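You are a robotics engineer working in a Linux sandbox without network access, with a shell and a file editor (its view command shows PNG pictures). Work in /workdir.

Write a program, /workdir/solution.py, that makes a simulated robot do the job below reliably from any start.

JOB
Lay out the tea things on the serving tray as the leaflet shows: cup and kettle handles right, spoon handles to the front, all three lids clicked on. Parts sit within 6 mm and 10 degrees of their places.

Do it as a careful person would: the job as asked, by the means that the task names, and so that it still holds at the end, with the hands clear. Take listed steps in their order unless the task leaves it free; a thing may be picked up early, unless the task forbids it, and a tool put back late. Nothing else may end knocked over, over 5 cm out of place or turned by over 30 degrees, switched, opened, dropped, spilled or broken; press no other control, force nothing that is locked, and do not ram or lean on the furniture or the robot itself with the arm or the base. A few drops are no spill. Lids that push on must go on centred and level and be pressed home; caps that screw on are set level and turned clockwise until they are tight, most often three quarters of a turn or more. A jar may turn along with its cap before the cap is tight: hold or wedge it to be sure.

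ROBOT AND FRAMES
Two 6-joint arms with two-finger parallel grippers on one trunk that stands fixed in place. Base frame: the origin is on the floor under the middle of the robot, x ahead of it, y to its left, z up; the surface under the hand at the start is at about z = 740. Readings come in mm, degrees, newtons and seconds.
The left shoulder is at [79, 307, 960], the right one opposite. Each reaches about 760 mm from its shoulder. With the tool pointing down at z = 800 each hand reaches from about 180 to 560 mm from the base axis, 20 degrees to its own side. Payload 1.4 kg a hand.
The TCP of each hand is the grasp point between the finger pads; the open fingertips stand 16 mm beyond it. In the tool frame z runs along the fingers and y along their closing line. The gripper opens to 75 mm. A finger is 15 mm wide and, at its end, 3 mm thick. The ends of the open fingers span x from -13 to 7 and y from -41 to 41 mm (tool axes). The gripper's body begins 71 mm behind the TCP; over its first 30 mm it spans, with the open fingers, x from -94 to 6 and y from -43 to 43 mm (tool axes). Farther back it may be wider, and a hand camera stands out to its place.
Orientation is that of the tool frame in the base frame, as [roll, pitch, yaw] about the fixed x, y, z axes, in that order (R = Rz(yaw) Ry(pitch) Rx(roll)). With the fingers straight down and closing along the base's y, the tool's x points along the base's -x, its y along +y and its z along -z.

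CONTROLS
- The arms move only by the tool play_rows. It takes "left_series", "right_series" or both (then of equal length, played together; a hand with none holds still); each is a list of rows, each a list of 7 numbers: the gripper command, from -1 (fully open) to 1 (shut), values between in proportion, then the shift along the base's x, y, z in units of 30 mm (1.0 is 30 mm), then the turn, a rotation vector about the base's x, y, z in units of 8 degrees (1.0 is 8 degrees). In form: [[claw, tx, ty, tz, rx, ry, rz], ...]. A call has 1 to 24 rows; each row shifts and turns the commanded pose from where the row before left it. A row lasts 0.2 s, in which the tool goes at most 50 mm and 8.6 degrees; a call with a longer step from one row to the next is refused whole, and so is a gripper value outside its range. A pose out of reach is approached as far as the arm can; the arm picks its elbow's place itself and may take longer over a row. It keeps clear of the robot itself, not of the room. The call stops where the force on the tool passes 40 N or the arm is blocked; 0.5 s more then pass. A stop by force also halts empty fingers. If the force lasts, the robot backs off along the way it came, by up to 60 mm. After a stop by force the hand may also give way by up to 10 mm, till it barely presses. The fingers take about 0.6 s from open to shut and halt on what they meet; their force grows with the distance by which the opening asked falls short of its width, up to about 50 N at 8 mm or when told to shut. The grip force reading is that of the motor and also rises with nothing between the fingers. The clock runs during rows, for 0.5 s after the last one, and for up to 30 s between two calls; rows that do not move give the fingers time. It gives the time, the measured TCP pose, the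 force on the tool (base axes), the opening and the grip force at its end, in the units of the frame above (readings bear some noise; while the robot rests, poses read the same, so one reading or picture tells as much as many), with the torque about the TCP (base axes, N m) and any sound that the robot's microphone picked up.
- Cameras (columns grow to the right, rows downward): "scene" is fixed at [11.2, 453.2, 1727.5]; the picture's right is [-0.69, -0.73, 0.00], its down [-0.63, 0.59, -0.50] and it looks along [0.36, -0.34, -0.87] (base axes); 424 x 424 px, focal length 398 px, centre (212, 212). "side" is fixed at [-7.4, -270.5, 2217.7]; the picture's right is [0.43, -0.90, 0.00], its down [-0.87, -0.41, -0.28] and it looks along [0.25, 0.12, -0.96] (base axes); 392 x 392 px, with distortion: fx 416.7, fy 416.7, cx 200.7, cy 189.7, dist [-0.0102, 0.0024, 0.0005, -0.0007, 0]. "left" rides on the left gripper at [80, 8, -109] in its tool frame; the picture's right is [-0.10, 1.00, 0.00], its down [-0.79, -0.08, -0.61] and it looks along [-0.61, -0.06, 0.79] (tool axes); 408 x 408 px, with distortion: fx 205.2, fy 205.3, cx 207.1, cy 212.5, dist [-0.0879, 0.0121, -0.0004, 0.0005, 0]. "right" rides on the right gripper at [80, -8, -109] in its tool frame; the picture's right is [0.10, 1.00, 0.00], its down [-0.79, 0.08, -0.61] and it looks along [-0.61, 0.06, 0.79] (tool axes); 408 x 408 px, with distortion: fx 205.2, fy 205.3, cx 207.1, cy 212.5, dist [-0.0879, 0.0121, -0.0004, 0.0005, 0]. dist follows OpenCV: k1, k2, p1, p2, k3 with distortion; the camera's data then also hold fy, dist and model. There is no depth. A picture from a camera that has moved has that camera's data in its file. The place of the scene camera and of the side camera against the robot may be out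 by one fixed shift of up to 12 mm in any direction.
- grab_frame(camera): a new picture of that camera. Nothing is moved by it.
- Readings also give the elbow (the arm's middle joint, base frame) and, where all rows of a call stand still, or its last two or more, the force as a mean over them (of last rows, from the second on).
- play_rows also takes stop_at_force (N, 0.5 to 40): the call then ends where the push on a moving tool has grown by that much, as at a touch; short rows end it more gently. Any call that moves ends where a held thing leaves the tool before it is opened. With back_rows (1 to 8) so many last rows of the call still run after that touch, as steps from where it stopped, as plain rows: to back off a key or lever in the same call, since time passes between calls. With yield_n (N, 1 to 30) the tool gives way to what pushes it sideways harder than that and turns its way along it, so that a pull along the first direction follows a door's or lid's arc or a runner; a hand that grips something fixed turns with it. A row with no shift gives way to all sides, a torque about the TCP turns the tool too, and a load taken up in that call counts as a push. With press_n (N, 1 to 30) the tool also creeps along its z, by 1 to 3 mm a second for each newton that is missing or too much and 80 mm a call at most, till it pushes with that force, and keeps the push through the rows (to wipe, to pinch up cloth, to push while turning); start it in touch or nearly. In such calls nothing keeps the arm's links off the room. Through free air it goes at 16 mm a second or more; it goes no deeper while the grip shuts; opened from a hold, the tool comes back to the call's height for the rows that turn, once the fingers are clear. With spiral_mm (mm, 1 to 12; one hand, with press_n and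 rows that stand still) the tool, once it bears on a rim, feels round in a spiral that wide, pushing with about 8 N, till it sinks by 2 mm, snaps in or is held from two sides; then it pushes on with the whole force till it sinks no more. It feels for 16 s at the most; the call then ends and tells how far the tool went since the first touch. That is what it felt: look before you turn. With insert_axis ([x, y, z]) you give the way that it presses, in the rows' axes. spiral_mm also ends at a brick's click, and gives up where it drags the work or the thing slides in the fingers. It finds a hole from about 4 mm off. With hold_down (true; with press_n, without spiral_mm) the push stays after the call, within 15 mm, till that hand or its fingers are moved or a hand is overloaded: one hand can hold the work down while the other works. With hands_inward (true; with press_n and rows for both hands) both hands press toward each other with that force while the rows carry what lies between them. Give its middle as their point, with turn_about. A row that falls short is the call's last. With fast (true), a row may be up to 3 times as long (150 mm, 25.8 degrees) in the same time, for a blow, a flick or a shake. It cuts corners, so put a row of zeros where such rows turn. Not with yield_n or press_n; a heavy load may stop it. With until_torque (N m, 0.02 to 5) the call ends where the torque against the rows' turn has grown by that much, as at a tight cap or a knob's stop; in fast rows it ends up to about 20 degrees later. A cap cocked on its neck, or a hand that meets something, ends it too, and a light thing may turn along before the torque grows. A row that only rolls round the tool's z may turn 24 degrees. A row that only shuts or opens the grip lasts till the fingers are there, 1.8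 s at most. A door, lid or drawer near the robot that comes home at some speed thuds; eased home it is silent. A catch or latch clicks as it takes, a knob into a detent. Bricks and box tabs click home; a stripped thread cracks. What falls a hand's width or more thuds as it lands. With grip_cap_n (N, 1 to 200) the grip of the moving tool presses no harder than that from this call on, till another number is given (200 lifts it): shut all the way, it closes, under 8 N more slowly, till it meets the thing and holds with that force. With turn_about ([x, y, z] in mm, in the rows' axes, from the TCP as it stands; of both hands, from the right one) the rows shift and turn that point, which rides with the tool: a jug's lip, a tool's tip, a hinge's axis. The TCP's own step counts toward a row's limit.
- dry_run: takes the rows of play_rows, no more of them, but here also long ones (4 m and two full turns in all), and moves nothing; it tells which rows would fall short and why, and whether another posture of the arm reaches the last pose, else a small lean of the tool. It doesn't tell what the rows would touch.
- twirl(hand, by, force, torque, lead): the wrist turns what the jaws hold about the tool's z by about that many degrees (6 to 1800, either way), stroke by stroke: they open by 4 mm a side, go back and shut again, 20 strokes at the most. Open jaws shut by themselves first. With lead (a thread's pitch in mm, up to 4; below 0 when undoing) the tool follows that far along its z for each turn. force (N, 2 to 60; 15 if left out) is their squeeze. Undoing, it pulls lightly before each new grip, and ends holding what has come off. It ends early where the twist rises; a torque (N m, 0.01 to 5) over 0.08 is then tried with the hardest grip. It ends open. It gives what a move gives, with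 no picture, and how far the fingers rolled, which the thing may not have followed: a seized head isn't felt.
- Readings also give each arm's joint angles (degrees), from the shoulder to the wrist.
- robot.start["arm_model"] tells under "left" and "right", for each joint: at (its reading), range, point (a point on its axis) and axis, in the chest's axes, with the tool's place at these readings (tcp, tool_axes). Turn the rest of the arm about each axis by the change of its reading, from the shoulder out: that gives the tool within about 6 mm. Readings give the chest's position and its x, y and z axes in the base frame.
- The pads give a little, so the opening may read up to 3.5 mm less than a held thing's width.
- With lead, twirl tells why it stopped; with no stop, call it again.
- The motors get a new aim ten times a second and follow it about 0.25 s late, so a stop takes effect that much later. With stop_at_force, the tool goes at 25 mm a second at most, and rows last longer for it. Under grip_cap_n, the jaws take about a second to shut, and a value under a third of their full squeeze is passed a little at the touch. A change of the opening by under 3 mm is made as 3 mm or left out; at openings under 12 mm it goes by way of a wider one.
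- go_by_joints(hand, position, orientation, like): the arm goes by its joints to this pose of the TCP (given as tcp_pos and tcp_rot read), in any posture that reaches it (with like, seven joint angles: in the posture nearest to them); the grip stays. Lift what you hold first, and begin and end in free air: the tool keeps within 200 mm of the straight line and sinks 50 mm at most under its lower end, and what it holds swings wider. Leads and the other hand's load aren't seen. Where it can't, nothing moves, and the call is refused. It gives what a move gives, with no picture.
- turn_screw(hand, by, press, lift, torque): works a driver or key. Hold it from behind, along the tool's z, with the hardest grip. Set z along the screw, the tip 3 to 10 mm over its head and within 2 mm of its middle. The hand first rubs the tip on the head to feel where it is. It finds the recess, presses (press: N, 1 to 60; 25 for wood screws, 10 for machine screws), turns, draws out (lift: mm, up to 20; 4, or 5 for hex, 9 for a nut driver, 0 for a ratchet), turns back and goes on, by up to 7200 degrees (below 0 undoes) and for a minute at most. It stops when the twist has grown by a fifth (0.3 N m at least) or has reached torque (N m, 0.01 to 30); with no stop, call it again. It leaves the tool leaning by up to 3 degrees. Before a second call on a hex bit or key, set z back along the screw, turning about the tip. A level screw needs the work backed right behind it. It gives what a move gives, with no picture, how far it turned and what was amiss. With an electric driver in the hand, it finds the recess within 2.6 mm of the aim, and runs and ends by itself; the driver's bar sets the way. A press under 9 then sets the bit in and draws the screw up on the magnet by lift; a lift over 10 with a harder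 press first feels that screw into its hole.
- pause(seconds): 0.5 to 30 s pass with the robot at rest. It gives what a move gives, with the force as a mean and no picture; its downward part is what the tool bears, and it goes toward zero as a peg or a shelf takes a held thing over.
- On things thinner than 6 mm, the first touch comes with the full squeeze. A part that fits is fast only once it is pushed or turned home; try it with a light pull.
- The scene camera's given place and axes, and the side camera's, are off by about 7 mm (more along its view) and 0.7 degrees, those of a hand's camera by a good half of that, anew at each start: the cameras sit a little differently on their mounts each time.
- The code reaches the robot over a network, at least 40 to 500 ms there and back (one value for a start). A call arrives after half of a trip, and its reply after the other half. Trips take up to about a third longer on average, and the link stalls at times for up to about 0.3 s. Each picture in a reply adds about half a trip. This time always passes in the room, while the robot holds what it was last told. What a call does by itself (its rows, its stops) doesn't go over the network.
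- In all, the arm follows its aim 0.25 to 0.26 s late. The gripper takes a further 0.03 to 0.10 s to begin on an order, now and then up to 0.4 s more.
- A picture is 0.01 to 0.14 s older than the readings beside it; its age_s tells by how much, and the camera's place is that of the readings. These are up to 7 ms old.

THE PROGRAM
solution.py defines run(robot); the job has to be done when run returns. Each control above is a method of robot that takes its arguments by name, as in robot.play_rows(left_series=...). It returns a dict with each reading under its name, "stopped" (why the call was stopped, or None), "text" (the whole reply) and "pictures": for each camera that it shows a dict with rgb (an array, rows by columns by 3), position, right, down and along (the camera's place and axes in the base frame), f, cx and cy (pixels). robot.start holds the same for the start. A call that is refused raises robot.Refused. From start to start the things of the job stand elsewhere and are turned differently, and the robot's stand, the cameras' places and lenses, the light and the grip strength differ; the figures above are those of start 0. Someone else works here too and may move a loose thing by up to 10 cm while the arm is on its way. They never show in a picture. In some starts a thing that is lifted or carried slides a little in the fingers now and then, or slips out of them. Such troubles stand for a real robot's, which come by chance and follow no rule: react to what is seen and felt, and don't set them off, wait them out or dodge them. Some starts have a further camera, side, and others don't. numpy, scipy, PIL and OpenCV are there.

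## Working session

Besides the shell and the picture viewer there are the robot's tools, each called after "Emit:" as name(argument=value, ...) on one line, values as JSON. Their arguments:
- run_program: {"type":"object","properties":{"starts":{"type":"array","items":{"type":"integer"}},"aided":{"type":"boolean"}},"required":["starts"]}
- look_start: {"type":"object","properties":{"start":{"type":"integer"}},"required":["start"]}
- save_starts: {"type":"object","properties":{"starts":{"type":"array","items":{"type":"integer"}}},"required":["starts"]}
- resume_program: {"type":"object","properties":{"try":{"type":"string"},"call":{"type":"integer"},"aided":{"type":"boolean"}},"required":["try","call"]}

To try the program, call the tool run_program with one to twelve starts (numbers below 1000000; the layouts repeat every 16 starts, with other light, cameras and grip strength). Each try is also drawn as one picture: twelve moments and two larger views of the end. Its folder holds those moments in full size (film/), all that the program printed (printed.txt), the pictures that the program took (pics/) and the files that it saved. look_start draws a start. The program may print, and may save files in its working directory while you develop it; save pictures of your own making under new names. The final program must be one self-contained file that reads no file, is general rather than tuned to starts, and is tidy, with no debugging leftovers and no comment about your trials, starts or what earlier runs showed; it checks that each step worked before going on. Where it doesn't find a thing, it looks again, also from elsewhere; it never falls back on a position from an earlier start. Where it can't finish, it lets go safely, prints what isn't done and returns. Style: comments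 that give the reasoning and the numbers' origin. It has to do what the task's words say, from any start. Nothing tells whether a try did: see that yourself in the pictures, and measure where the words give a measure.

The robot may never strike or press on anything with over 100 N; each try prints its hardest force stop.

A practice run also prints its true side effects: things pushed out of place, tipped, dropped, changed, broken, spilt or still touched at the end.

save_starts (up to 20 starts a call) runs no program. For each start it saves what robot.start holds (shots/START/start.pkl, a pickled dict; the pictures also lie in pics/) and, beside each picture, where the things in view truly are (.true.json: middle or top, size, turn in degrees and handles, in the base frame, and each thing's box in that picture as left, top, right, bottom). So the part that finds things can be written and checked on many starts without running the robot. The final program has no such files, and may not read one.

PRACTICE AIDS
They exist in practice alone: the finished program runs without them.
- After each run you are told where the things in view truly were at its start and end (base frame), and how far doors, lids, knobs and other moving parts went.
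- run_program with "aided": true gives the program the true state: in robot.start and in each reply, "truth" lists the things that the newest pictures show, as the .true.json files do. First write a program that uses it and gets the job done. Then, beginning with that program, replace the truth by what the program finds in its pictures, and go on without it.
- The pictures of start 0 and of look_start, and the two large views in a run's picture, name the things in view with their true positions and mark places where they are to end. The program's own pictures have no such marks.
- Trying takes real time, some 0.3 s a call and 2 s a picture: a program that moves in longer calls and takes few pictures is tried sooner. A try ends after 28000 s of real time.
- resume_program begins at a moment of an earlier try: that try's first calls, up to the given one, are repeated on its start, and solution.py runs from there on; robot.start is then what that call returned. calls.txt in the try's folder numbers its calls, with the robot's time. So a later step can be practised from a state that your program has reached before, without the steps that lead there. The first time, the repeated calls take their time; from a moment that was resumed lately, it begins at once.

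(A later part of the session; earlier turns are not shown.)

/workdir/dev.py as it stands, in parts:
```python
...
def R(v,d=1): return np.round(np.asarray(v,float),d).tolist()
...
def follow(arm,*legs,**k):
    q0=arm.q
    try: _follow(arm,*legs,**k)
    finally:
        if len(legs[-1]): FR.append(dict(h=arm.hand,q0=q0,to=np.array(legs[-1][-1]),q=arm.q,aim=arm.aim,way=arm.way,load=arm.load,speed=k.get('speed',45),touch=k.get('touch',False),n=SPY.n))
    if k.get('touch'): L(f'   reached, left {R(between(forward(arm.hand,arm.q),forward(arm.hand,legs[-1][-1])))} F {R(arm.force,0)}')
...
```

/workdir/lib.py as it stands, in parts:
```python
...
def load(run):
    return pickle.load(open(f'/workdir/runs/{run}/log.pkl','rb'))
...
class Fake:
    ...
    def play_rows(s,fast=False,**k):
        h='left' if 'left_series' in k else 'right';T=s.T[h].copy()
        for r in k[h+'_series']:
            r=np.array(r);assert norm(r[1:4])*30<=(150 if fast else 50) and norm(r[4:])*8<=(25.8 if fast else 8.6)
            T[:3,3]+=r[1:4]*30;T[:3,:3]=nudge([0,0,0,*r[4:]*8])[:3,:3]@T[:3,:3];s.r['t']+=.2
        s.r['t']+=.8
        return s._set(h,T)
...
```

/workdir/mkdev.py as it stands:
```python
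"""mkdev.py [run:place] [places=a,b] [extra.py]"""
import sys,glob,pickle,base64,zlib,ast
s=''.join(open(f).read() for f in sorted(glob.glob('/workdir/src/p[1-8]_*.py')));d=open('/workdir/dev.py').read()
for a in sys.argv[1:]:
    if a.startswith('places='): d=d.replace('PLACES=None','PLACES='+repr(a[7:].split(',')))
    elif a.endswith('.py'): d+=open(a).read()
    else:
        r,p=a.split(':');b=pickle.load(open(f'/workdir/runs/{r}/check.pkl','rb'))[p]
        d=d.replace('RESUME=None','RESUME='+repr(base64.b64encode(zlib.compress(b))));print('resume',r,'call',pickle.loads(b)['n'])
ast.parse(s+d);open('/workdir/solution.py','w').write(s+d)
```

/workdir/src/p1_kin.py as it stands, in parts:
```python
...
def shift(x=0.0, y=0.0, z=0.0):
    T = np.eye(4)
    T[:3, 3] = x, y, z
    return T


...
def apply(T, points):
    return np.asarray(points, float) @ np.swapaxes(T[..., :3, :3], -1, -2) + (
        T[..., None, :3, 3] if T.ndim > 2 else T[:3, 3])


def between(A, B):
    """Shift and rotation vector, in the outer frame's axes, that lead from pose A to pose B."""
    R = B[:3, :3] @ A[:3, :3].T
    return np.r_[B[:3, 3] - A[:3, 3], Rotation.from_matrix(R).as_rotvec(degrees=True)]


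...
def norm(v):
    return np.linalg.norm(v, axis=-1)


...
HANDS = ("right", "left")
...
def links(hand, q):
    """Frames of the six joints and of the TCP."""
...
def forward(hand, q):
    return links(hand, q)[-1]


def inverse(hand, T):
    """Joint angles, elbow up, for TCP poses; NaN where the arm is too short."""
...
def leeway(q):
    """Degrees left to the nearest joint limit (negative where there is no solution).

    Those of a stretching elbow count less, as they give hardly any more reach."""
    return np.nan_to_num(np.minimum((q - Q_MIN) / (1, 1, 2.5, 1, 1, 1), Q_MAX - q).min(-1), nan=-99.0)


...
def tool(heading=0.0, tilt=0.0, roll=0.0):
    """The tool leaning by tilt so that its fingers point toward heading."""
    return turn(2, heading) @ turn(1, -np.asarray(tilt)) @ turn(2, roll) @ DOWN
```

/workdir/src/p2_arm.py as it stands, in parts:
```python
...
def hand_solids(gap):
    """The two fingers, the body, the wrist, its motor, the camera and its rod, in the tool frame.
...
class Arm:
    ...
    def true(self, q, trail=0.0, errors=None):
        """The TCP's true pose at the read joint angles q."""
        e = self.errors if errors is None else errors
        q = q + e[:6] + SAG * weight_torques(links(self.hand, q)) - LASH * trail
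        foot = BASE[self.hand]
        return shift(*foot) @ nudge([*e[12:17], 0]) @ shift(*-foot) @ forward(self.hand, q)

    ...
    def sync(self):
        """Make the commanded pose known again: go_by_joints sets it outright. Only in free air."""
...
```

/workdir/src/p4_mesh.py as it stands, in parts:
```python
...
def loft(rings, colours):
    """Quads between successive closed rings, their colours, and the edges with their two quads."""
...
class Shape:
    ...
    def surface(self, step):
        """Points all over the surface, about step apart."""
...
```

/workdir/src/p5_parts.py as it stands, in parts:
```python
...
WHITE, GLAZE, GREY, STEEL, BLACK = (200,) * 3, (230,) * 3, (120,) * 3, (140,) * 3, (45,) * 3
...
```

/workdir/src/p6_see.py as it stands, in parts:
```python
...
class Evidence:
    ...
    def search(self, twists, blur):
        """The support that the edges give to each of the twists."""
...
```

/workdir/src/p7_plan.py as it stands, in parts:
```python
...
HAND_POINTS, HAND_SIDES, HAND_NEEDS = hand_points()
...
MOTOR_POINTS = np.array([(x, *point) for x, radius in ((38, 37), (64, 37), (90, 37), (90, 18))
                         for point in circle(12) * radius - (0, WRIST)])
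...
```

View /workdir/runs/027_start1/film.png

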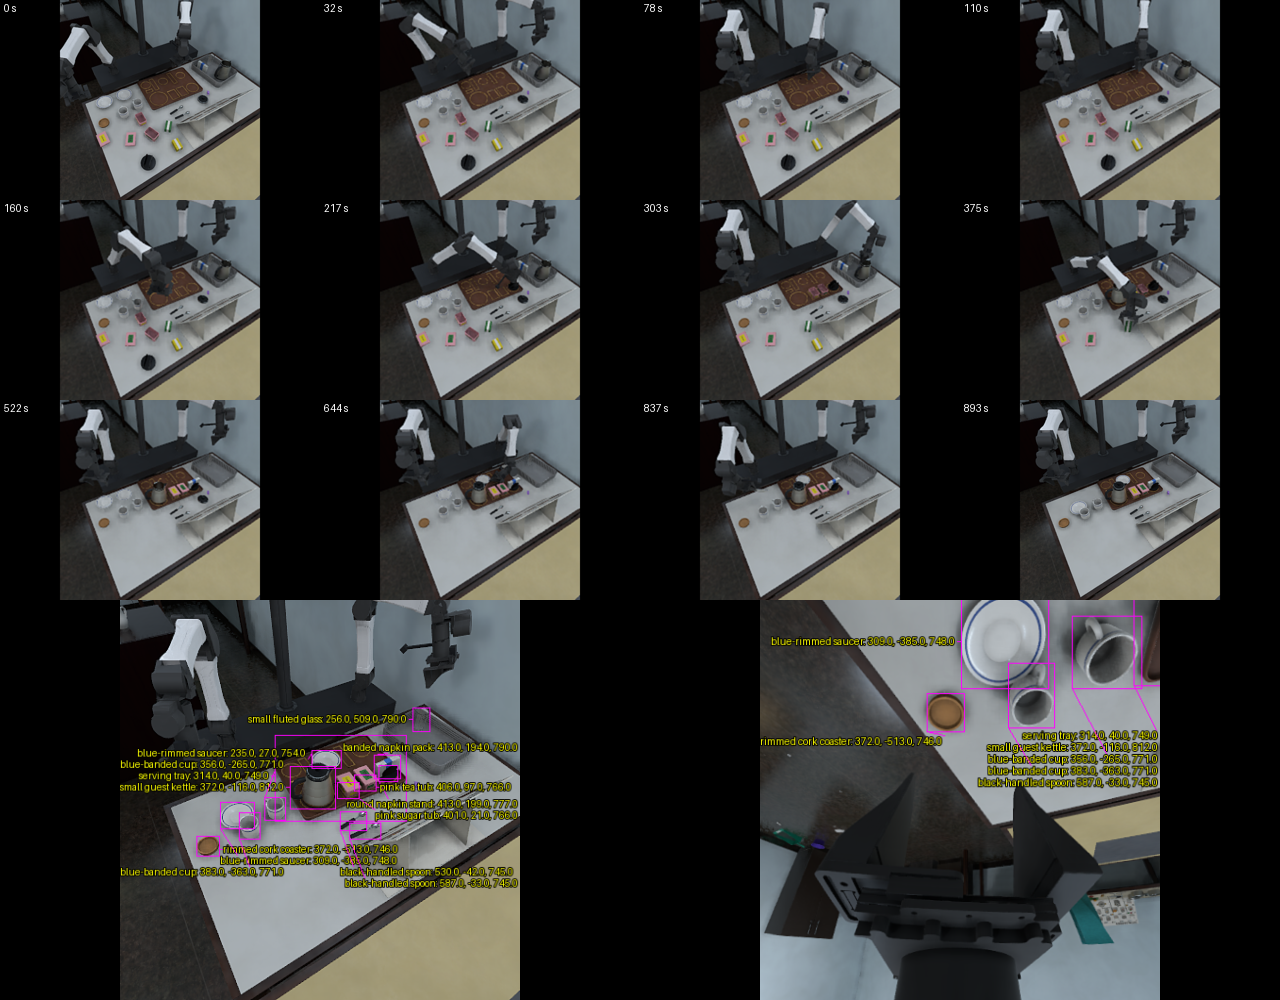

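```bash
cd /workdir && ./sm.sh 027_start0 027_start1 027_start2 027_start3; cat runs/027_start1/printed.txt | head; grep -c . runs/027_start1/calls.txt
```

```text
== 027_start0
. . . . . tpack*2 BAD(5mm,0.0,t0) napkins BAD(5mm,1.0,t0) slid*2 . . . . . sweet*2 [R:there is no room for tx2,R:out of reachx9] FAILED sweet Lost("the sweet won't sit")
== 027_start1
stand BAD(8mm,2.0,t4) . . . . . . . . . Rsaucer*2 Lsaucer*3 BAD(166mm,0.0,t0) [R:no clear wayx11] FAILED left saucer Lost("the saucer won't sit")
== 027_start2
. . . . . tpack BAD(36mm,-1.0,t5) [LF,SV] . slid*2 tlid*4 [nosnapx3,!the arm was blocked;x3,R:stopped in row 4 (righx3,R:the arm fell short,!the force on the toox7,R:stopped in row 6 (righx6] FAILED tea lid Lost("the tea lid won't sit")
== 027_start3
. . . . spack*2 tpack*0 BAD(603mm,-84.0,t0) FAILED tea pack Lost('no way to bring the tea pack')
FAILED left saucer Lost("the saucer won't sit")
FAILED coaster Lost("the coaster won't sit")
FAILED sweet Lost("the sweet won't sit")
FAILED left spoon Lost("the spoon won't sit")
FAILED right spoon Lost("the spoon won't sit")
FAILED glass Lost("the glass won't sit")
FAILED left cup Lost("the cup won't sit")
FAILED right cup Lost("the cup won't sit")
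cpu 57
521
```

```bash
cd /workdir && cat > ex9.py <<'E'

def run(robot):
    rng=np.random.default_rng(1);out=[]
    arms={h:Arm(robot,h) for h in HANDS}
    for h,arm in arms.items():
        s=1 if h=='left' else -1
        arm.sync();n=0
        while n<260:
            T=tool(rng.uniform(-120,120),rng.uniform(-35,62),rng.choice([0,0,90,-90,rng.uniform(-90,90)]))
            T[:3,3]=rng.uniform(170,380),s*rng.uniform(-150,480),rng.uniform(750,880)
            q=inverse(h,T)
            if leeway(q)<4: continue
            P=apply(T,HAND_POINTS+HAND_SIDES[:,None]*[0,37.5,0])
            d=norm(np.maximum(abs(P-(0,0,826))-(152,435,31),0)).min()
            if not 0<d<55: continue
            up=inverse(h,shift(60,0,110)@T)
            if leeway(up)<1: continue
            qs=list(np.linspace(arm.aim,up,9))+[inverse(h,shift(60*k,0,110*k)@T) for k in (.75,.5,.25,.1,0)]
            if not np.isfinite(qs).all(): continue
            poses=forward(h,np.array(qs))
            rows=[[-1.0,*(between(a,b)/(30,30,30,8,8,8)).tolist()] for a,b in zip(poses,poses[1:])]
            try: r=robot.dry_run(**{h+'_series':rows})
            except robot.Refused as e: print('ref',e);continue
            out.append((h,T,q,d,{k:v for k,v in r.items() if k!='pictures'}));n+=1
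    pickle.dump(out,open('dry.pkl','wb'))
E
python3 mkdev.py ex9.py; for n in $(seq 0 15); do python3 - <<E
import json,glob
for f in glob.glob('/workdir/shots/$n/*scene*.true.json')+glob.glob('/workdir/shots/$n/pics/*scene*.true.json'):
    T=json.load(open(f));T=T if isinstance(T,list) else T.get('things',T)
    print($n,[(t['centre'][:2],t['yaw']) for t in T if 'tray' in t['name']],end='; ')
E
done
```

```text
0 [([318.0, 43.0], -92.0)]; 1 [([314.0, 40.0], -94.0)]; 2 [([375.0, 58.0], -93.0)]; 3 [([302.0, 45.0], -90.0)]; 4 [([332.0, 54.0], -91.0)]; 5 [([318.0, 32.0], -91.0)]; 6 [([389.0, 66.0], -90.0)]; 7 [([359.0, 32.0], -91.0)]; 8 [([334.0, -10.0], -91.0)]; 9 [([375.0, 79.0], -90.0)]; 10 [([311.0, -6.0], -85.0)]; 11 [([337.0, 42.0], -91.0)]; 12 [([368.0, 134.0], -84.0)]; 13 [([336.0, 51.0], -89.0)]; 14 [([307.0, 32.0], -88.0)]; 15 [([321.0, 43.0], -87.0)]; 
```

Emit:
run_program(starts=[0])

```text
start 0: the program ran to its end; ended at 34 s after 522 calls; force stops 0; side effects: none; picture: runs/028_start0/film.png
truly, at the start (base frame, mm): serving tray middle [318.0, 43.0, 749.0], turned -92.0 degrees; small guest kettle middle [434.0, 428.0, 810.0], turned -85.0 degrees; small fluted glass middle [259.0, 469.0, 790.0], turned -85.0 degrees; banded napkin pack middle [284.0, 360.0, 777.0], turned 5.0 degrees; rimmed cork coaster middle [397.0, -573.0, 746.0], turned -120.0 degrees; round napkin stand middle [696.0, -489.0, 768.0], turned -65.0 degrees; blue-rimmed saucer middle [222.0, -326.0, 748.0], turned -87.0 degrees; blue-banded cup middle [371.0, -247.0, 771.0], turned -170.0 degrees; black-handled spoon middle [530.0, 4.0, 745.0], turned 16.0 degrees; blue-rimmed saucer middle [237.0, -500.0, 748.0], turned -70.0 degrees; blue-banded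 cup middle [355.0, -354.0, 771.0], turned -172.0 degrees; black-handled spoon middle [587.0, -22.0, 745.0], turned -3.0 degrees; pink tea tub middle [516.0, -266.0, 760.0], turned -93.0 degrees; tea bag pack middle [719.0, -348.0, 757.0], turned 26.0 degrees; pink sugar tub middle [463.0, -342.0, 760.0], turned -100.0 degrees; sugar sachet pack middle [551.0, -172.0, 757.0], turned 165.0 degrees
truly, at the end (base frame, mm): serving tray middle [318.0, 43.0, 749.0], turned -92.0 degrees; small guest kettle middle [434.0, 428.0, 810.0], turned -85.0 degrees; small fluted glass middle [259.0, 469.0, 790.0], turned -85.0 degrees; banded napkin pack middle [284.0, 360.0, 777.0], turned 5.0 degrees; rimmed cork coaster middle [397.0, -573.0, 746.0], turned -120.0 degrees; round napkin stand middle [696.0, -489.0, 768.0], turned -65.0 degrees; blue-rimmed saucer middle [222.0, -326.0, 748.0], turned -87.0 degrees; blue-banded cup middle [371.0, -247.0, 771.0], turned -170.0 degrees; black-handled spoon middle [530.0, 4.0, 745.0], turned 16.0 degrees; blue-rimmed saucer middle [237.0, -500.0, 748.0], turned -70.0 degrees; blue-banded cup middle [355.0, -354.0, 771.0], turned -172.0 degrees; black-handled spoon middle [587.0, -22.0, 745.0], turned -3.0 degrees; pink tea tub middle [516.0, -266.0, 760.0], turned -93.0 degrees; tea bag pack middle [719.0, -348.0, 757.0], turned 26.0 degrees; pink sugar tub middle [463.0, -342.0, 760.0], turned -100.0 degrees; sugar sachet pack middle [551.0, -172.0, 757.0], turned 165.0 degrees
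```

```bash
cd /workdir && python3 - <<'E'
import pickle,collections,re
D=pickle.load(open('runs/028_start0/dry.pkl','rb'))
print(D[0][4].keys());seen=collections.Counter()
for h,T,q,d,r in D:
    k=re.sub(r'-?\d+\.?\d*','#',r['text'])[:260]
    if not seen[k] and len(seen)<7: print(round(d),r['text'][:420].replace('\n',' | '))
    seen[k]+=1
print(len(seen),sorted(seen.values())[::-1][:10])
E
```

```text
dict_keys(['stopped', 'text', 'every row is in reach'])
47 every row is in reach
1 right hand would fall short: row 12, 13 (row 12: the arm would meet the robot's body; short by 8.0 mm and 0.0 degrees; no clear posture reaches the last pose from here; it does with the tool turned by [-9.0, 12.0, 3.0] degrees about the base axes)
9 right hand would fall short: row 13 (row 13: the arm would meet the robot's body; short by 7.0 mm and 0.0 degrees; no clear posture reaches the last pose from here; it does with the tool turned by [-11.0, 5.0, 9.0] degrees about the base axes)
4 right hand would fall short: row 11, 12, 13 (row 11: the arm would meet the robot's body; short by 23.0 mm and 0.0 degrees; no clear posture reaches the last pose from here)
4 right hand would fall short: row 10, 11, 12, 13 (row 10: the arm would meet the robot's body; short by 19.0 mm and 0.0 degrees; no clear posture reaches the last pose from here)
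22 right hand would fall short: row 9, 10, 11, 12, 13 (row 9: the arm would meet the robot's body; short by 11.0 mm and 0.0 degrees; no clear posture reaches the last pose from here; it does with the tool turned by [-21.0, 21.0, -4.0] degrees about the base axes)
41 right hand would fall short: row 11, 12, 13 (row 11: the arm would meet the robot's body; short by 15.0 mm and 0.0 degrees; no clear posture reaches the last pose from here; it does with the tool turned by [9.0, 12.0, 0.0] degrees about the base axes)
23 [445, 13, 13, 8, 6, 4, 3, 3, 3, 3]
```

```bash
cd /workdir && cat > t53.py <<'E'
from lib import *
import re
D=pickle.load(open('runs/028_start0/dry.pkl','rb'))
def sd(P): 
    e=abs(P-(0,0,826))-(152,435,31);return norm(np.maximum(e,0))+np.minimum(e.max(-1),0)
rows=[]
for h,T,q,d,r in D:
    t=r['text'];m=re.search(r'short: row ([\d, ]+) \(row \d+: (.*?);',t)
    bad=[int(x) for x in m[1].split(',')] if m else []
    if bad and (13 not in bad or 'body' not in m[2]): print('other',bad,m[2]);continue
    S=hand_solids(75);ds=[]
    for rings in S:
        mid=np.broadcast_to(rings.mean(1,keepdims=True),rings.shape);P=Shape(loft([mid[0],*rings,mid[-1]],BLACK)).surface(4);ds.append(sd(apply(T,P)).min())
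    F=links(h,q);w5=F[4][:3,3];w4=F[3][:3,3];el=F[2][:3,3]
    rows.append((bool(bad),min(ds[:2]),ds[2],ds[3],ds[4],ds[5],ds[6],sd(w5),sd(w4),sd(np.linspace(w4,el,20)).min(),sd(apply(F[3],MOTOR_POINTS)).min(),sd(T[:3,3]),d,*q))
A=np.array(rows);np.set_printoptions(linewidth=200,suppress=True)
print('fing body wrist motor cam rod | w5 w4 fore m5 tcp');print('ok min',A[A[:,0]==0].min(0)[1:12].round());print('ok 3%',np.percentile(A[A[:,0]==0],3,axis=0)[1:12].round())
lim=A[A[:,0]==0].min(0)[1:12]
B=A[A[:,0]==1];un=B[(B[:,1:12]>=lim).all(1)];print(len(B),len(un));print(un[:,1:].round().astype(int))
for lo in range(0,55,5): s=(A[:,12]>=lo)&(A[:,12]<lo+5);print(lo,s.sum(),int(A[s,0].sum()),end=' | ')
E
python3 t53.py
```

```text
other [8, 9, 10, 11, 12, 13] the arm would meet the other arm
other [7, 8, 9, 10, 11, 12, 13] the arm would meet the other arm
other [8, 9, 10, 11, 12, 13] the arm would meet the other arm
other [10, 11, 12, 13] the arm would meet the other arm
other [9, 10, 11, 12, 13] the arm would meet the other arm
other [8, 9, 10, 11, 12, 13] the arm would meet the other arm
other [8, 9, 10, 11, 12, 13] the arm would meet the other arm
other [8, 9, 10, 11] the arm would meet the other arm
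other [8, 9, 10, 11, 12, 13] the arm would meet the other arm
other [9, 10, 11, 12, 13] the arm would meet the other arm
other [9, 10, 11, 12, 13] the arm would meet the other arm
other [8, 9, 10, 11, 12, 13] the arm would meet the other arm
other [7, 8, 9, 10, 11, 12, 13] the arm would meet the other arm
other [7, 8, 9, 10, 11, 12, 13] the arm would meet the other arm
other [8, 9, 10, 11, 12, 13] the arm would meet the other arm
other [7, 8, 9, 10, 11, 12, 13] the arm would meet the other arm
other [9, 10, 11, 12, 13] the arm would meet the other arm
other [8, 9, 10, 11, 12, 13] the arm would meet the other arm
other [8, 9, 10, 11, 12, 13] the arm would meet the other arm
other [8, 9, 10, 11, 12, 13] the arm would meet the other arm
fing body wrist motor cam rod | w5 w4 fore m5 tcp
ok min [ 4.  3.  5.  8.  0. 16. 44. 55. 55. 40. 18.]
ok 3% [ 10.  22.  33.  51.   7.  26.  87. 122. 122.  84.  37.]
55 31
[[  9  28  47  72  63  69 106 158 158 125  66   9  14   6  70 -86 -54 -78]
 [  9  26  52  90  36  52 120 179 179 119  64   9  31  17  54 -62   5 -27]
 [ 40  62  95 141  77  92 173 239 239 167  52  40  13  -3  54 -46  13  23]
 [  8  81 110 136 139 137 194 264 264 175  26   7 -26   0  45 -33   8 -35]
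 [  5  38  72 114  34  54 154 220 220 151  52   6  -5 -25  68 -56  22  41]
 [  9  25  56 102  58  65 132 192 192 141  46   9  -5  17  56 -57 -13  39]
 [ 22  21  47  99  26  41 120 185 185 124  39  22   8 -15  73 -69   1   8]
 [ 41  67 102 149  58  78 182 242 242 182  75  41 -32 -33  66 -64   3   5]
 [  8   7  36  89  29  49 115 177 177 122  27   8 -19 -20  78 -81  27 -28]
 [ 31  52  83 113  96 112 160 232 232 142  87  31 -53  -9  55 -49 -35   6]
 [ 12  59  92 131  32  53 167 241 241 133  32  13  60 -45  70 -30  43  82]
 [ 23  70 102 139  68  87 184 249 249 176  49  23  40 -39  66 -56   4   8]
 [ 33  29  62 108  12  36 138 197 197 140  47  12 -42 -30  76 -82  15 -11]
 [  6   9  25  36  39  55  96 169 169  64  95   6  81  55 -22 -41  41 -12]
 [102  97  99 164   1  30 137 186 186 125 142   1  48  37  26 -48  39  35]
 [  7  71 101 129 101 117 186 257 257 170  23   7   1 -36  64 -38   2 -11]
 [ 27  39  65 109  64  80 123 189 189 119  86  27 -26 -18  73 -70 -51  18]
 [ 10  18  46 100  36  41 118 180 180 125  32  10 -10   8  63 -65   3 -23]
 [ 19  22  48 103   5  22 117 177 177 129  64   5   3 -14  75 -78  -5 -17]
 [ 10  55  90 130 108 108 175 236 236 165  29   8 -32  27  33 -36  22 -39]
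 [  8  30  66 111  81  84 151 215 215 130  34   7 -51  26  28 -41   5 -23]
 [107  97 110 166   6  27 144 195 195 146 168   7 -51   2  56 -90 -44 -48]
 [ 14  23  57 104  27  45 137 203 203 136  48  14   4 -38  77 -62  -3  -7]
 [ 11  42  76 115  63  79 160 227 227 155  45  11  10 -27  67 -54  -4 -17]
 [  9  43  77 114  64  80 163 229 229 154  49   9  30 -21  64 -57  -2  -8]
 [  6  15  45  97  34  49 124 190 190  98  52   6 -61  27  26 -52  -9 -28]
 [ 25  33  67 120  13  33 141 199 199 143  78  13 -38 -28  75 -81  -6  -8]
 [  5  44  77 114  52  69 159 231 231 124  42   5 -55   7  41 -38 -17 -94]
 [  9  21  54  96  57  70 135 205 205 107  18   9 -64  22  28 -52  -3 -63]
 [ 14  22  51 104  36  53 128 194 194 118  66  14 -34  -4  64 -65 -18  -1]
 [  8  27  49  70  86  77 107 164 164 125  64   8   4  12  65 -73 -30  81]]
0 40 25 | 5 38 17 | 10 58 7 | 15 38 0 | 20 44 2 | 25 56 1 | 30 44 1 | 35 43 1 | 40 36 1 | 45 49 0 | 50 54 0 | 
```

```bash
cd /workdir && cat >> t53.py <<'E'
print()
for h,T,q,d,r in D:
    if d>17 and 'body' in r['text']: print(h[0],round(d),q.round(),T[:3,3].round(),re.sub(r'.*short: row|the arm would meet the robot.s body|; no clear.*','',r['text']))
for h,q in (('right',[25.7,6.3,60.5,-54.9,17,-64]),('left',[-69.5,48,-9,-37,14,97])):
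    T=forward(h,np.array(q));print(T[:3,3].round(),[round(sd(apply(T,Shape(loft([np.broadcast_to(r.mean(1,keepdims=True),r.shape)[0],*r],BLACK)).surface(4))).min()) for r in hand_solids(40)])
E
python3 t53.py | tail -9; cat runs/027_start*/log.txt | grep -n "fell short" | head -5; ls -t ex*.py | head -3; grep -l dry_run ex*.py e?.py
```

```text
0 40 25 | 5 38 17 | 10 58 7 | 15 38 0 | 20 44 2 | 25 56 1 | 30 44 1 | 35 43 1 | 40 36 1 | 45 49 0 | 50 54 0 | 
r 40 [ 13.  -3.  54. -46.  13.  23.] [ 204. -289.  836.]  13 (row 13: ; short by 8.0 mm and 0.0 degrees
r 22 [  8. -15.  73. -69.   1.   8.] [ 191. -279.  794.]  9, 10, 11, 12, 13 (row 9: ; short by 11.0 mm and 0.0 degrees
r 41 [-32. -33.  66. -64.   3.   5.] [ 225. -411.  870.]  11, 12, 13 (row 11: ; short by 15.0 mm and 0.0 degrees
r 31 [-53.  -9.  55. -49. -35.   6.] [ 237. -367.  878.]  13 (row 13: ; short by 11.0 mm and 0.0 degrees
r 23 [ 40. -39.  66. -56.   4.   8.] [ 198. -193.  873.]  10, 11, 12, 13 (row 10: ; short by 8.0 mm and 0.0 degrees
l 27 [-26. -18.  73. -70. -51.  18.] [236. 369. 873.]  12, 13 (row 12: ; short by 7.0 mm and 0.0 degrees
[ 220. -319.  808.] [23, 87, 25, 44, 53, 101, 86]
[ 216. -112.  783.] [-1, -8, 6, 32, 33, 159, 89]
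1472:[593 1262s]    blocked: the arm fell short
1473:[593 1262s]   RECOVER the arm fell short gap 58.1
1531:[648 1378s]    blocked: the arm fell short
1532:[648 1378s]   RECOVER the arm fell short gap 58.1
1590:[703 1491s]    blocked: the arm fell short
ex9.py
ex8.py
ex7.py
ex4.py
ex7.py
ex9.py
```

```bash
cd /workdir && cat > t53.py <<'E'
from lib import *
import re
D=pickle.load(open('runs/028_start0/dry.pkl','rb'))
def sd(P): 
    e=abs(P-(0,0,826))-(152,435,31);return norm(np.maximum(e,0))+np.minimum(e.max(-1),0)
A=[]
for h,T,q,d,r in D:
    t=r['text']
    if 'other arm' in t: continue
    P=apply(T,HAND_POINTS+HAND_SIDES[:,None]*[0,37.5,0]);c=np.hypot(P[:,0]-60,abs(P[:,1])-300);i=c.argmin()
    A.append(('body' in t,sd(P).min(),c[i],P[i,2],P[i,0],abs(P[i,1])))
A=np.array(A);s=A[:,1]>14;B=A[s];B=B[np.argsort(B[:,2])][:26];print(B.round().astype(int).tolist())
s=A[:,2]>110;B=A[s];print([(lo,int(((B[:,1]>=lo)&(B[:,1]<lo+2)).sum()),int(B[(B[:,1]>=lo)&(B[:,1]<lo+2),0].sum())) for lo in range(0,20,2)])
E
python3 t53.py
```

```text
[[1, 22, 8, 895, 68, 301], [1, 23, 25, 932, 82, 288], [1, 27, 41, 939, 94, 324], [0, 15, 46, 970, 74, 344], [1, 41, 48, 921, 100, 326], [1, 31, 55, 965, 107, 328], [0, 37, 55, 925, 107, 271], [1, 40, 57, 959, 104, 263], [0, 25, 58, 916, 117, 310], [0, 54, 59, 990, 119, 302], [0, 16, 61, 884, 113, 270], [0, 17, 63, 913, 115, 270], [0, 14, 63, 948, 121, 317], [0, 41, 65, 968, 98, 247], [0, 27, 68, 908, 127, 291], [0, 23, 69, 900, 123, 272], [0, 30, 71, 928, 123, 269], [0, 23, 73, 894, 107, 355], [0, 48, 74, 924, 106, 358], [0, 24, 74, 946, 127, 331], [0, 15, 75, 880, 116, 350], [0, 18, 76, 891, 130, 271], [0, 42, 76, 909, 135, 314], [0, 35, 80, 945, 124, 348], [0, 38, 81, 904, 140, 290], [0, 50, 81, 918, 123, 249]]
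[(0, 7, 4), (2, 10, 8), (4, 8, 4), (6, 9, 5), (8, 6, 2), (10, 12, 0), (12, 15, 0), (14, 13, 0), (16, 7, 0), (18, 12, 0)]
```

```bash
cd /workdir && sed -n 1,3p runs/027_start0/calls.txt | cut -c1-200; grep -n "fell short" runs/027_start*/log.txt | head -3; grep -vE "play_rows|grab_frame|go_by" runs/027_start0/calls.txt | head -3; sed -n 592,595p runs/027_start0/calls.txt | cut -c1-300; cat ex7.py | head -30
```

```text
1 1.8 s go_by_joints
2 3.4 s play_rows
3 4.2 s go_by_joints
runs/027_start2/log.txt:303:[593 1262s]    blocked: the arm fell short
runs/027_start2/log.txt:304:[593 1262s]   RECOVER the arm fell short gap 58.1
runs/027_start2/log.txt:362:[648 1378s]    blocked: the arm fell short

def run(robot):
    arm=Arm(robot,'right');arm.sync()
    A=forward('right',arm.aim)
    def probe(name,T,n=22,d=5):
        via=shift(z=120)@T
        rows=[[-1,*(between(A,via)/(30,30,30,8,8,8)).tolist()],[-1,0,0,-4,0,0,0]]+[[-1,-d/30,0,0,0,0,0]]*n
        r=robot.dry_run(right_series=rows);txt=r['text']
        import re
        print(name,'cam',np.round(apply(T,(87,0,-122))).tolist(),txt[:150].replace('\n',' '))
    for z in (700,720,740,760,780,800,830):
        probe(f'down z{z}',shift(310,-60,z)@tool(0,0))
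    for t in (38,50,60):
        for h in (70,90):
            T=shift(310,-15,765)@tool(h,t,-90)
            if apply(T,(87,0,-122))[0]>310: T=shift(310,-15,765)@tool(h,t,90)
            probe(f'side t{t} h{h}',T)
```

```bash
cd /workdir && cat > ex9.py <<'E'

def run(robot):
    arm=Arm(robot,'right');arm.sync()
    T=shift(250,-120,900)@tool(30,0);arm.follow([inverse('right',T)]);arm.follow([inverse('right',shift(z=-70)@T)],speed=15)
    print(R(arm.reading[:3,3]),R(forward('right',arm.aim)[:3,3]))
    for n in (6,1,1,1,1,1,-5,-6):
        r=robot.play_rows(right_series=[[-1,-np.sign(n)/3,0,0,0,0,0]]*abs(n))
        print(n,r['right_tcp_pos'],r['right_tcp_rot'],r['stopped'],[l[:200] for l in r['text'].split('\n') if not re.match(r'(left|right|chest|t:)',l)],[k for k in r if not re.match('left|right|chest',k)] if n==-5 else '')
import re
E
python3 mkdev.py ex9.py
```

```text
(no output)
```

Emit:
run_program(starts=[6], aided=true)

```text
start 6: the program crashed; ended at 5 s after 2 calls; force stops 0; side effects: none; picture: runs/029_start6/film.png
truly, at the start (base frame, mm): serving tray middle [389.0, 66.0, 749.0], turned -90.0 degrees; small guest kettle middle [460.0, 452.0, 810.0], turned -91.0 degrees; small fluted glass middle [291.0, 513.0, 790.0], turned -91.0 degrees; banded napkin pack middle [304.0, 403.0, 777.0], turned -1.0 degrees; rimmed cork coaster middle [414.0, -524.0, 746.0], turned 156.0 degrees; round napkin stand middle [666.0, -486.0, 768.0], turned 42.0 degrees; blue-rimmed saucer middle [255.0, -272.0, 748.0], turned -99.0 degrees; blue-banded cup middle [412.0, -263.0, 771.0], turned -153.0 degrees; black-handled spoon middle [587.0, -39.0, 745.0], turned 7.0 degrees; blue-rimmed saucer middle [263.0, -487.0, 748.0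], turned -105.0 degrees; blue-banded cup middle [418.0, -361.0, 771.0], turned -173.0 degrees; black-handled spoon middle [634.0, -46.0, 745.0], turned 0.0 degrees; pink tea tub middle [560.0, -233.0, 760.0], turned -92.0 degrees; tea bag pack middle [662.0, -203.0, 757.0], turned 43.0 degrees; pink sugar tub middle [577.0, -321.0, 760.0], turned -62.0 degrees; sugar sachet pack middle [711.0, -290.0, 757.0], turned -123.0 degrees
truly, at the end (base frame, mm): serving tray middle [389.0, 66.0, 749.0], turned -90.0 degrees; small guest kettle middle [460.0, 452.0, 810.0], turned -91.0 degrees; small fluted glass middle [291.0, 513.0, 790.0], turned -91.0 degrees; banded napkin pack middle [304.0, 403.0, 777.0], turned -1.0 degrees; rimmed cork coaster middle [414.0, -524.0, 746.0], turned 156.0 degrees; round napkin stand middle [666.0, -486.0, 768.0], turned 42.0 degrees; blue-rimmed saucer middle [255.0, -272.0, 748.0], turned -99.0 degrees; blue-banded cup middle [412.0, -263.0, 771.0], turned -153.0 degrees; black-handled spoon middle [587.0, -39.0, 745.0], turned 7.0 degrees; blue-rimmed saucer middle [263.0, -487.0, 748.0], turned -105.0 degrees; blue-banded cup middle [418.0, -361.0, 771.0], turned -173.0 degrees; black-handled spoon middle [634.0, -46.0, 745.0], turned 0.0 degrees; pink tea tub middle [560.0, -233.0, 760.0], turned -92.0 degrees; tea bag pack middle [662.0, -203.0, 757.0], turned 43.0 degrees; pink sugar tub middle [577.0, -321.0, 760.0], turned -62.0 degrees; sugar sachet pack middle [711.0, -290.0, 757.0], turned -123.0 degrees
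Traceback (most recent call last):
  File "solution.py", line 2191, in run
    T=shift(250,-120,900)@tool(30,0);arm.follow([inverse('right',T)]);arm.follow([inverse('right',shift(z=-70)@T)],speed=15)
                                     ~~~~~~~~~~^^^^^^^^^^^^^^^^^^^^^^
  File "solution.py", line 2117, in follow
    if len(legs[-1]): FR.append(dict(h=arm.hand,q0=q0,to=np.array(legs[-1][-1]),q=arm.q,aim=arm.aim,way=arm.way,load=arm.load,speed=k.get('speed',45),touch=k.get('touch',False),n=SPY.n))
                                                                                                                                                                                   ^^^^^
AttributeError: 'NoneType' object has no attribute 'n'
```

```bash
cd /workdir && sed -i "s/arm=Arm(robot,'right');arm.sync()/arm=dev_job(robot).arms['right'];arm.sync()/" ex9.py && python3 mkdev.py ex9.py
```

```text
(no output)
```

Emit:
run_program(starts=[6], aided=true)

```text
start 6: the program ran to its end; ended at 19 s after 11 calls; force stops 0; side effects: none; picture: runs/030_start6/film.png
truly, at the start (base frame, mm): serving tray middle [389.0, 66.0, 749.0], turned -90.0 degrees; small guest kettle middle [460.0, 452.0, 810.0], turned -91.0 degrees; small fluted glass middle [291.0, 513.0, 790.0], turned -91.0 degrees; banded napkin pack middle [304.0, 403.0, 777.0], turned -1.0 degrees; rimmed cork coaster middle [414.0, -524.0, 746.0], turned 156.0 degrees; round napkin stand middle [666.0, -486.0, 768.0], turned 42.0 degrees; blue-rimmed saucer middle [255.0, -272.0, 748.0], turned -99.0 degrees; blue-banded cup middle [412.0, -263.0, 771.0], turned -153.0 degrees; black-handled spoon middle [587.0, -39.0, 745.0], turned 7.0 degrees; blue-rimmed saucer middle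 [263.0, -487.0, 748.0], turned -105.0 degrees; blue-banded cup middle [418.0, -361.0, 771.0], turned -173.0 degrees; black-handled spoon middle [634.0, -46.0, 745.0], turned 0.0 degrees; pink tea tub middle [560.0, -233.0, 760.0], turned -92.0 degrees; tea bag pack middle [662.0, -203.0, 757.0], turned 43.0 degrees; pink sugar tub middle [577.0, -321.0, 760.0], turned -62.0 degrees; sugar sachet pack middle [711.0, -290.0, 757.0], turned -123.0 degrees
truly, at the end (base frame, mm): serving tray middle [389.0, 66.0, 749.0], turned -90.0 degrees; small guest kettle middle [460.0, 452.0, 810.0], turned -91.0 degrees; small fluted glass middle [291.0, 513.0, 790.0], turned -91.0 degrees; banded napkin pack middle [304.0, 403.0, 777.0], turned -1.0 degrees; rimmed cork coaster middle [414.0, -524.0, 746.0], turned 156.0 degrees; round napkin stand middle [666.0, -486.0, 768.0], turned 42.0 degrees; blue-rimmed saucer middle [255.0, -272.0, 748.0], turned -99.0 degrees; blue-banded cup middle [412.0, -263.0, 771.0], turned -153.0 degrees; black-handled spoon middle [587.0, -39.0, 745.0], turned 7.0 degrees; blue-rimmed saucer middle [263.0, -487.0, 748.0], turned -105.0 degrees; blue-banded cup middle [418.0, -361.0, 771.0], turned -173.0 degrees; black-handled spoon middle [634.0, -46.0, 745.0], turned 0.0 degrees; pink tea tub middle [560.0, -233.0, 760.0], turned -92.0 degrees; tea bag pack middle [662.0, -203.0, 757.0], turned 43.0 degrees; pink sugar tub middle [577.0, -321.0, 760.0], turned -62.0 degrees; sugar sachet pack middle [711.0, -290.0, 757.0], turned -123.0 degrees
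[251.1, -119.0, 830.5] [248.0, -122.0, 824.5]
6 [196.0, -123.0, 822.6] [-179.5, -1.6, -150.2] None [] 
1 [196.1, -122.7, 822.5] [-179.5, -1.6, -150.3] None [] 
1 [196.1, -122.8, 822.5] [-179.5, -1.6, -150.3] None [] 
1 [196.0, -122.8, 822.5] [-179.5, -1.6, -150.3] None [] 
1 [195.9, -122.8, 822.5] [-179.5, -1.6, -150.3] None [] 
1 [195.9, -122.9, 822.5] [-179.5, -1.6, -150.3] None [] 
-5 [243.6, -120.3, 825.9] [-179.9, 0.1, -151.2] None [] ['stopped', 'text', 't', 'truth', 'pictures']
-6 [304.6, -120.4, 825.7] [-179.8, 0.2, -151.2] None []
```

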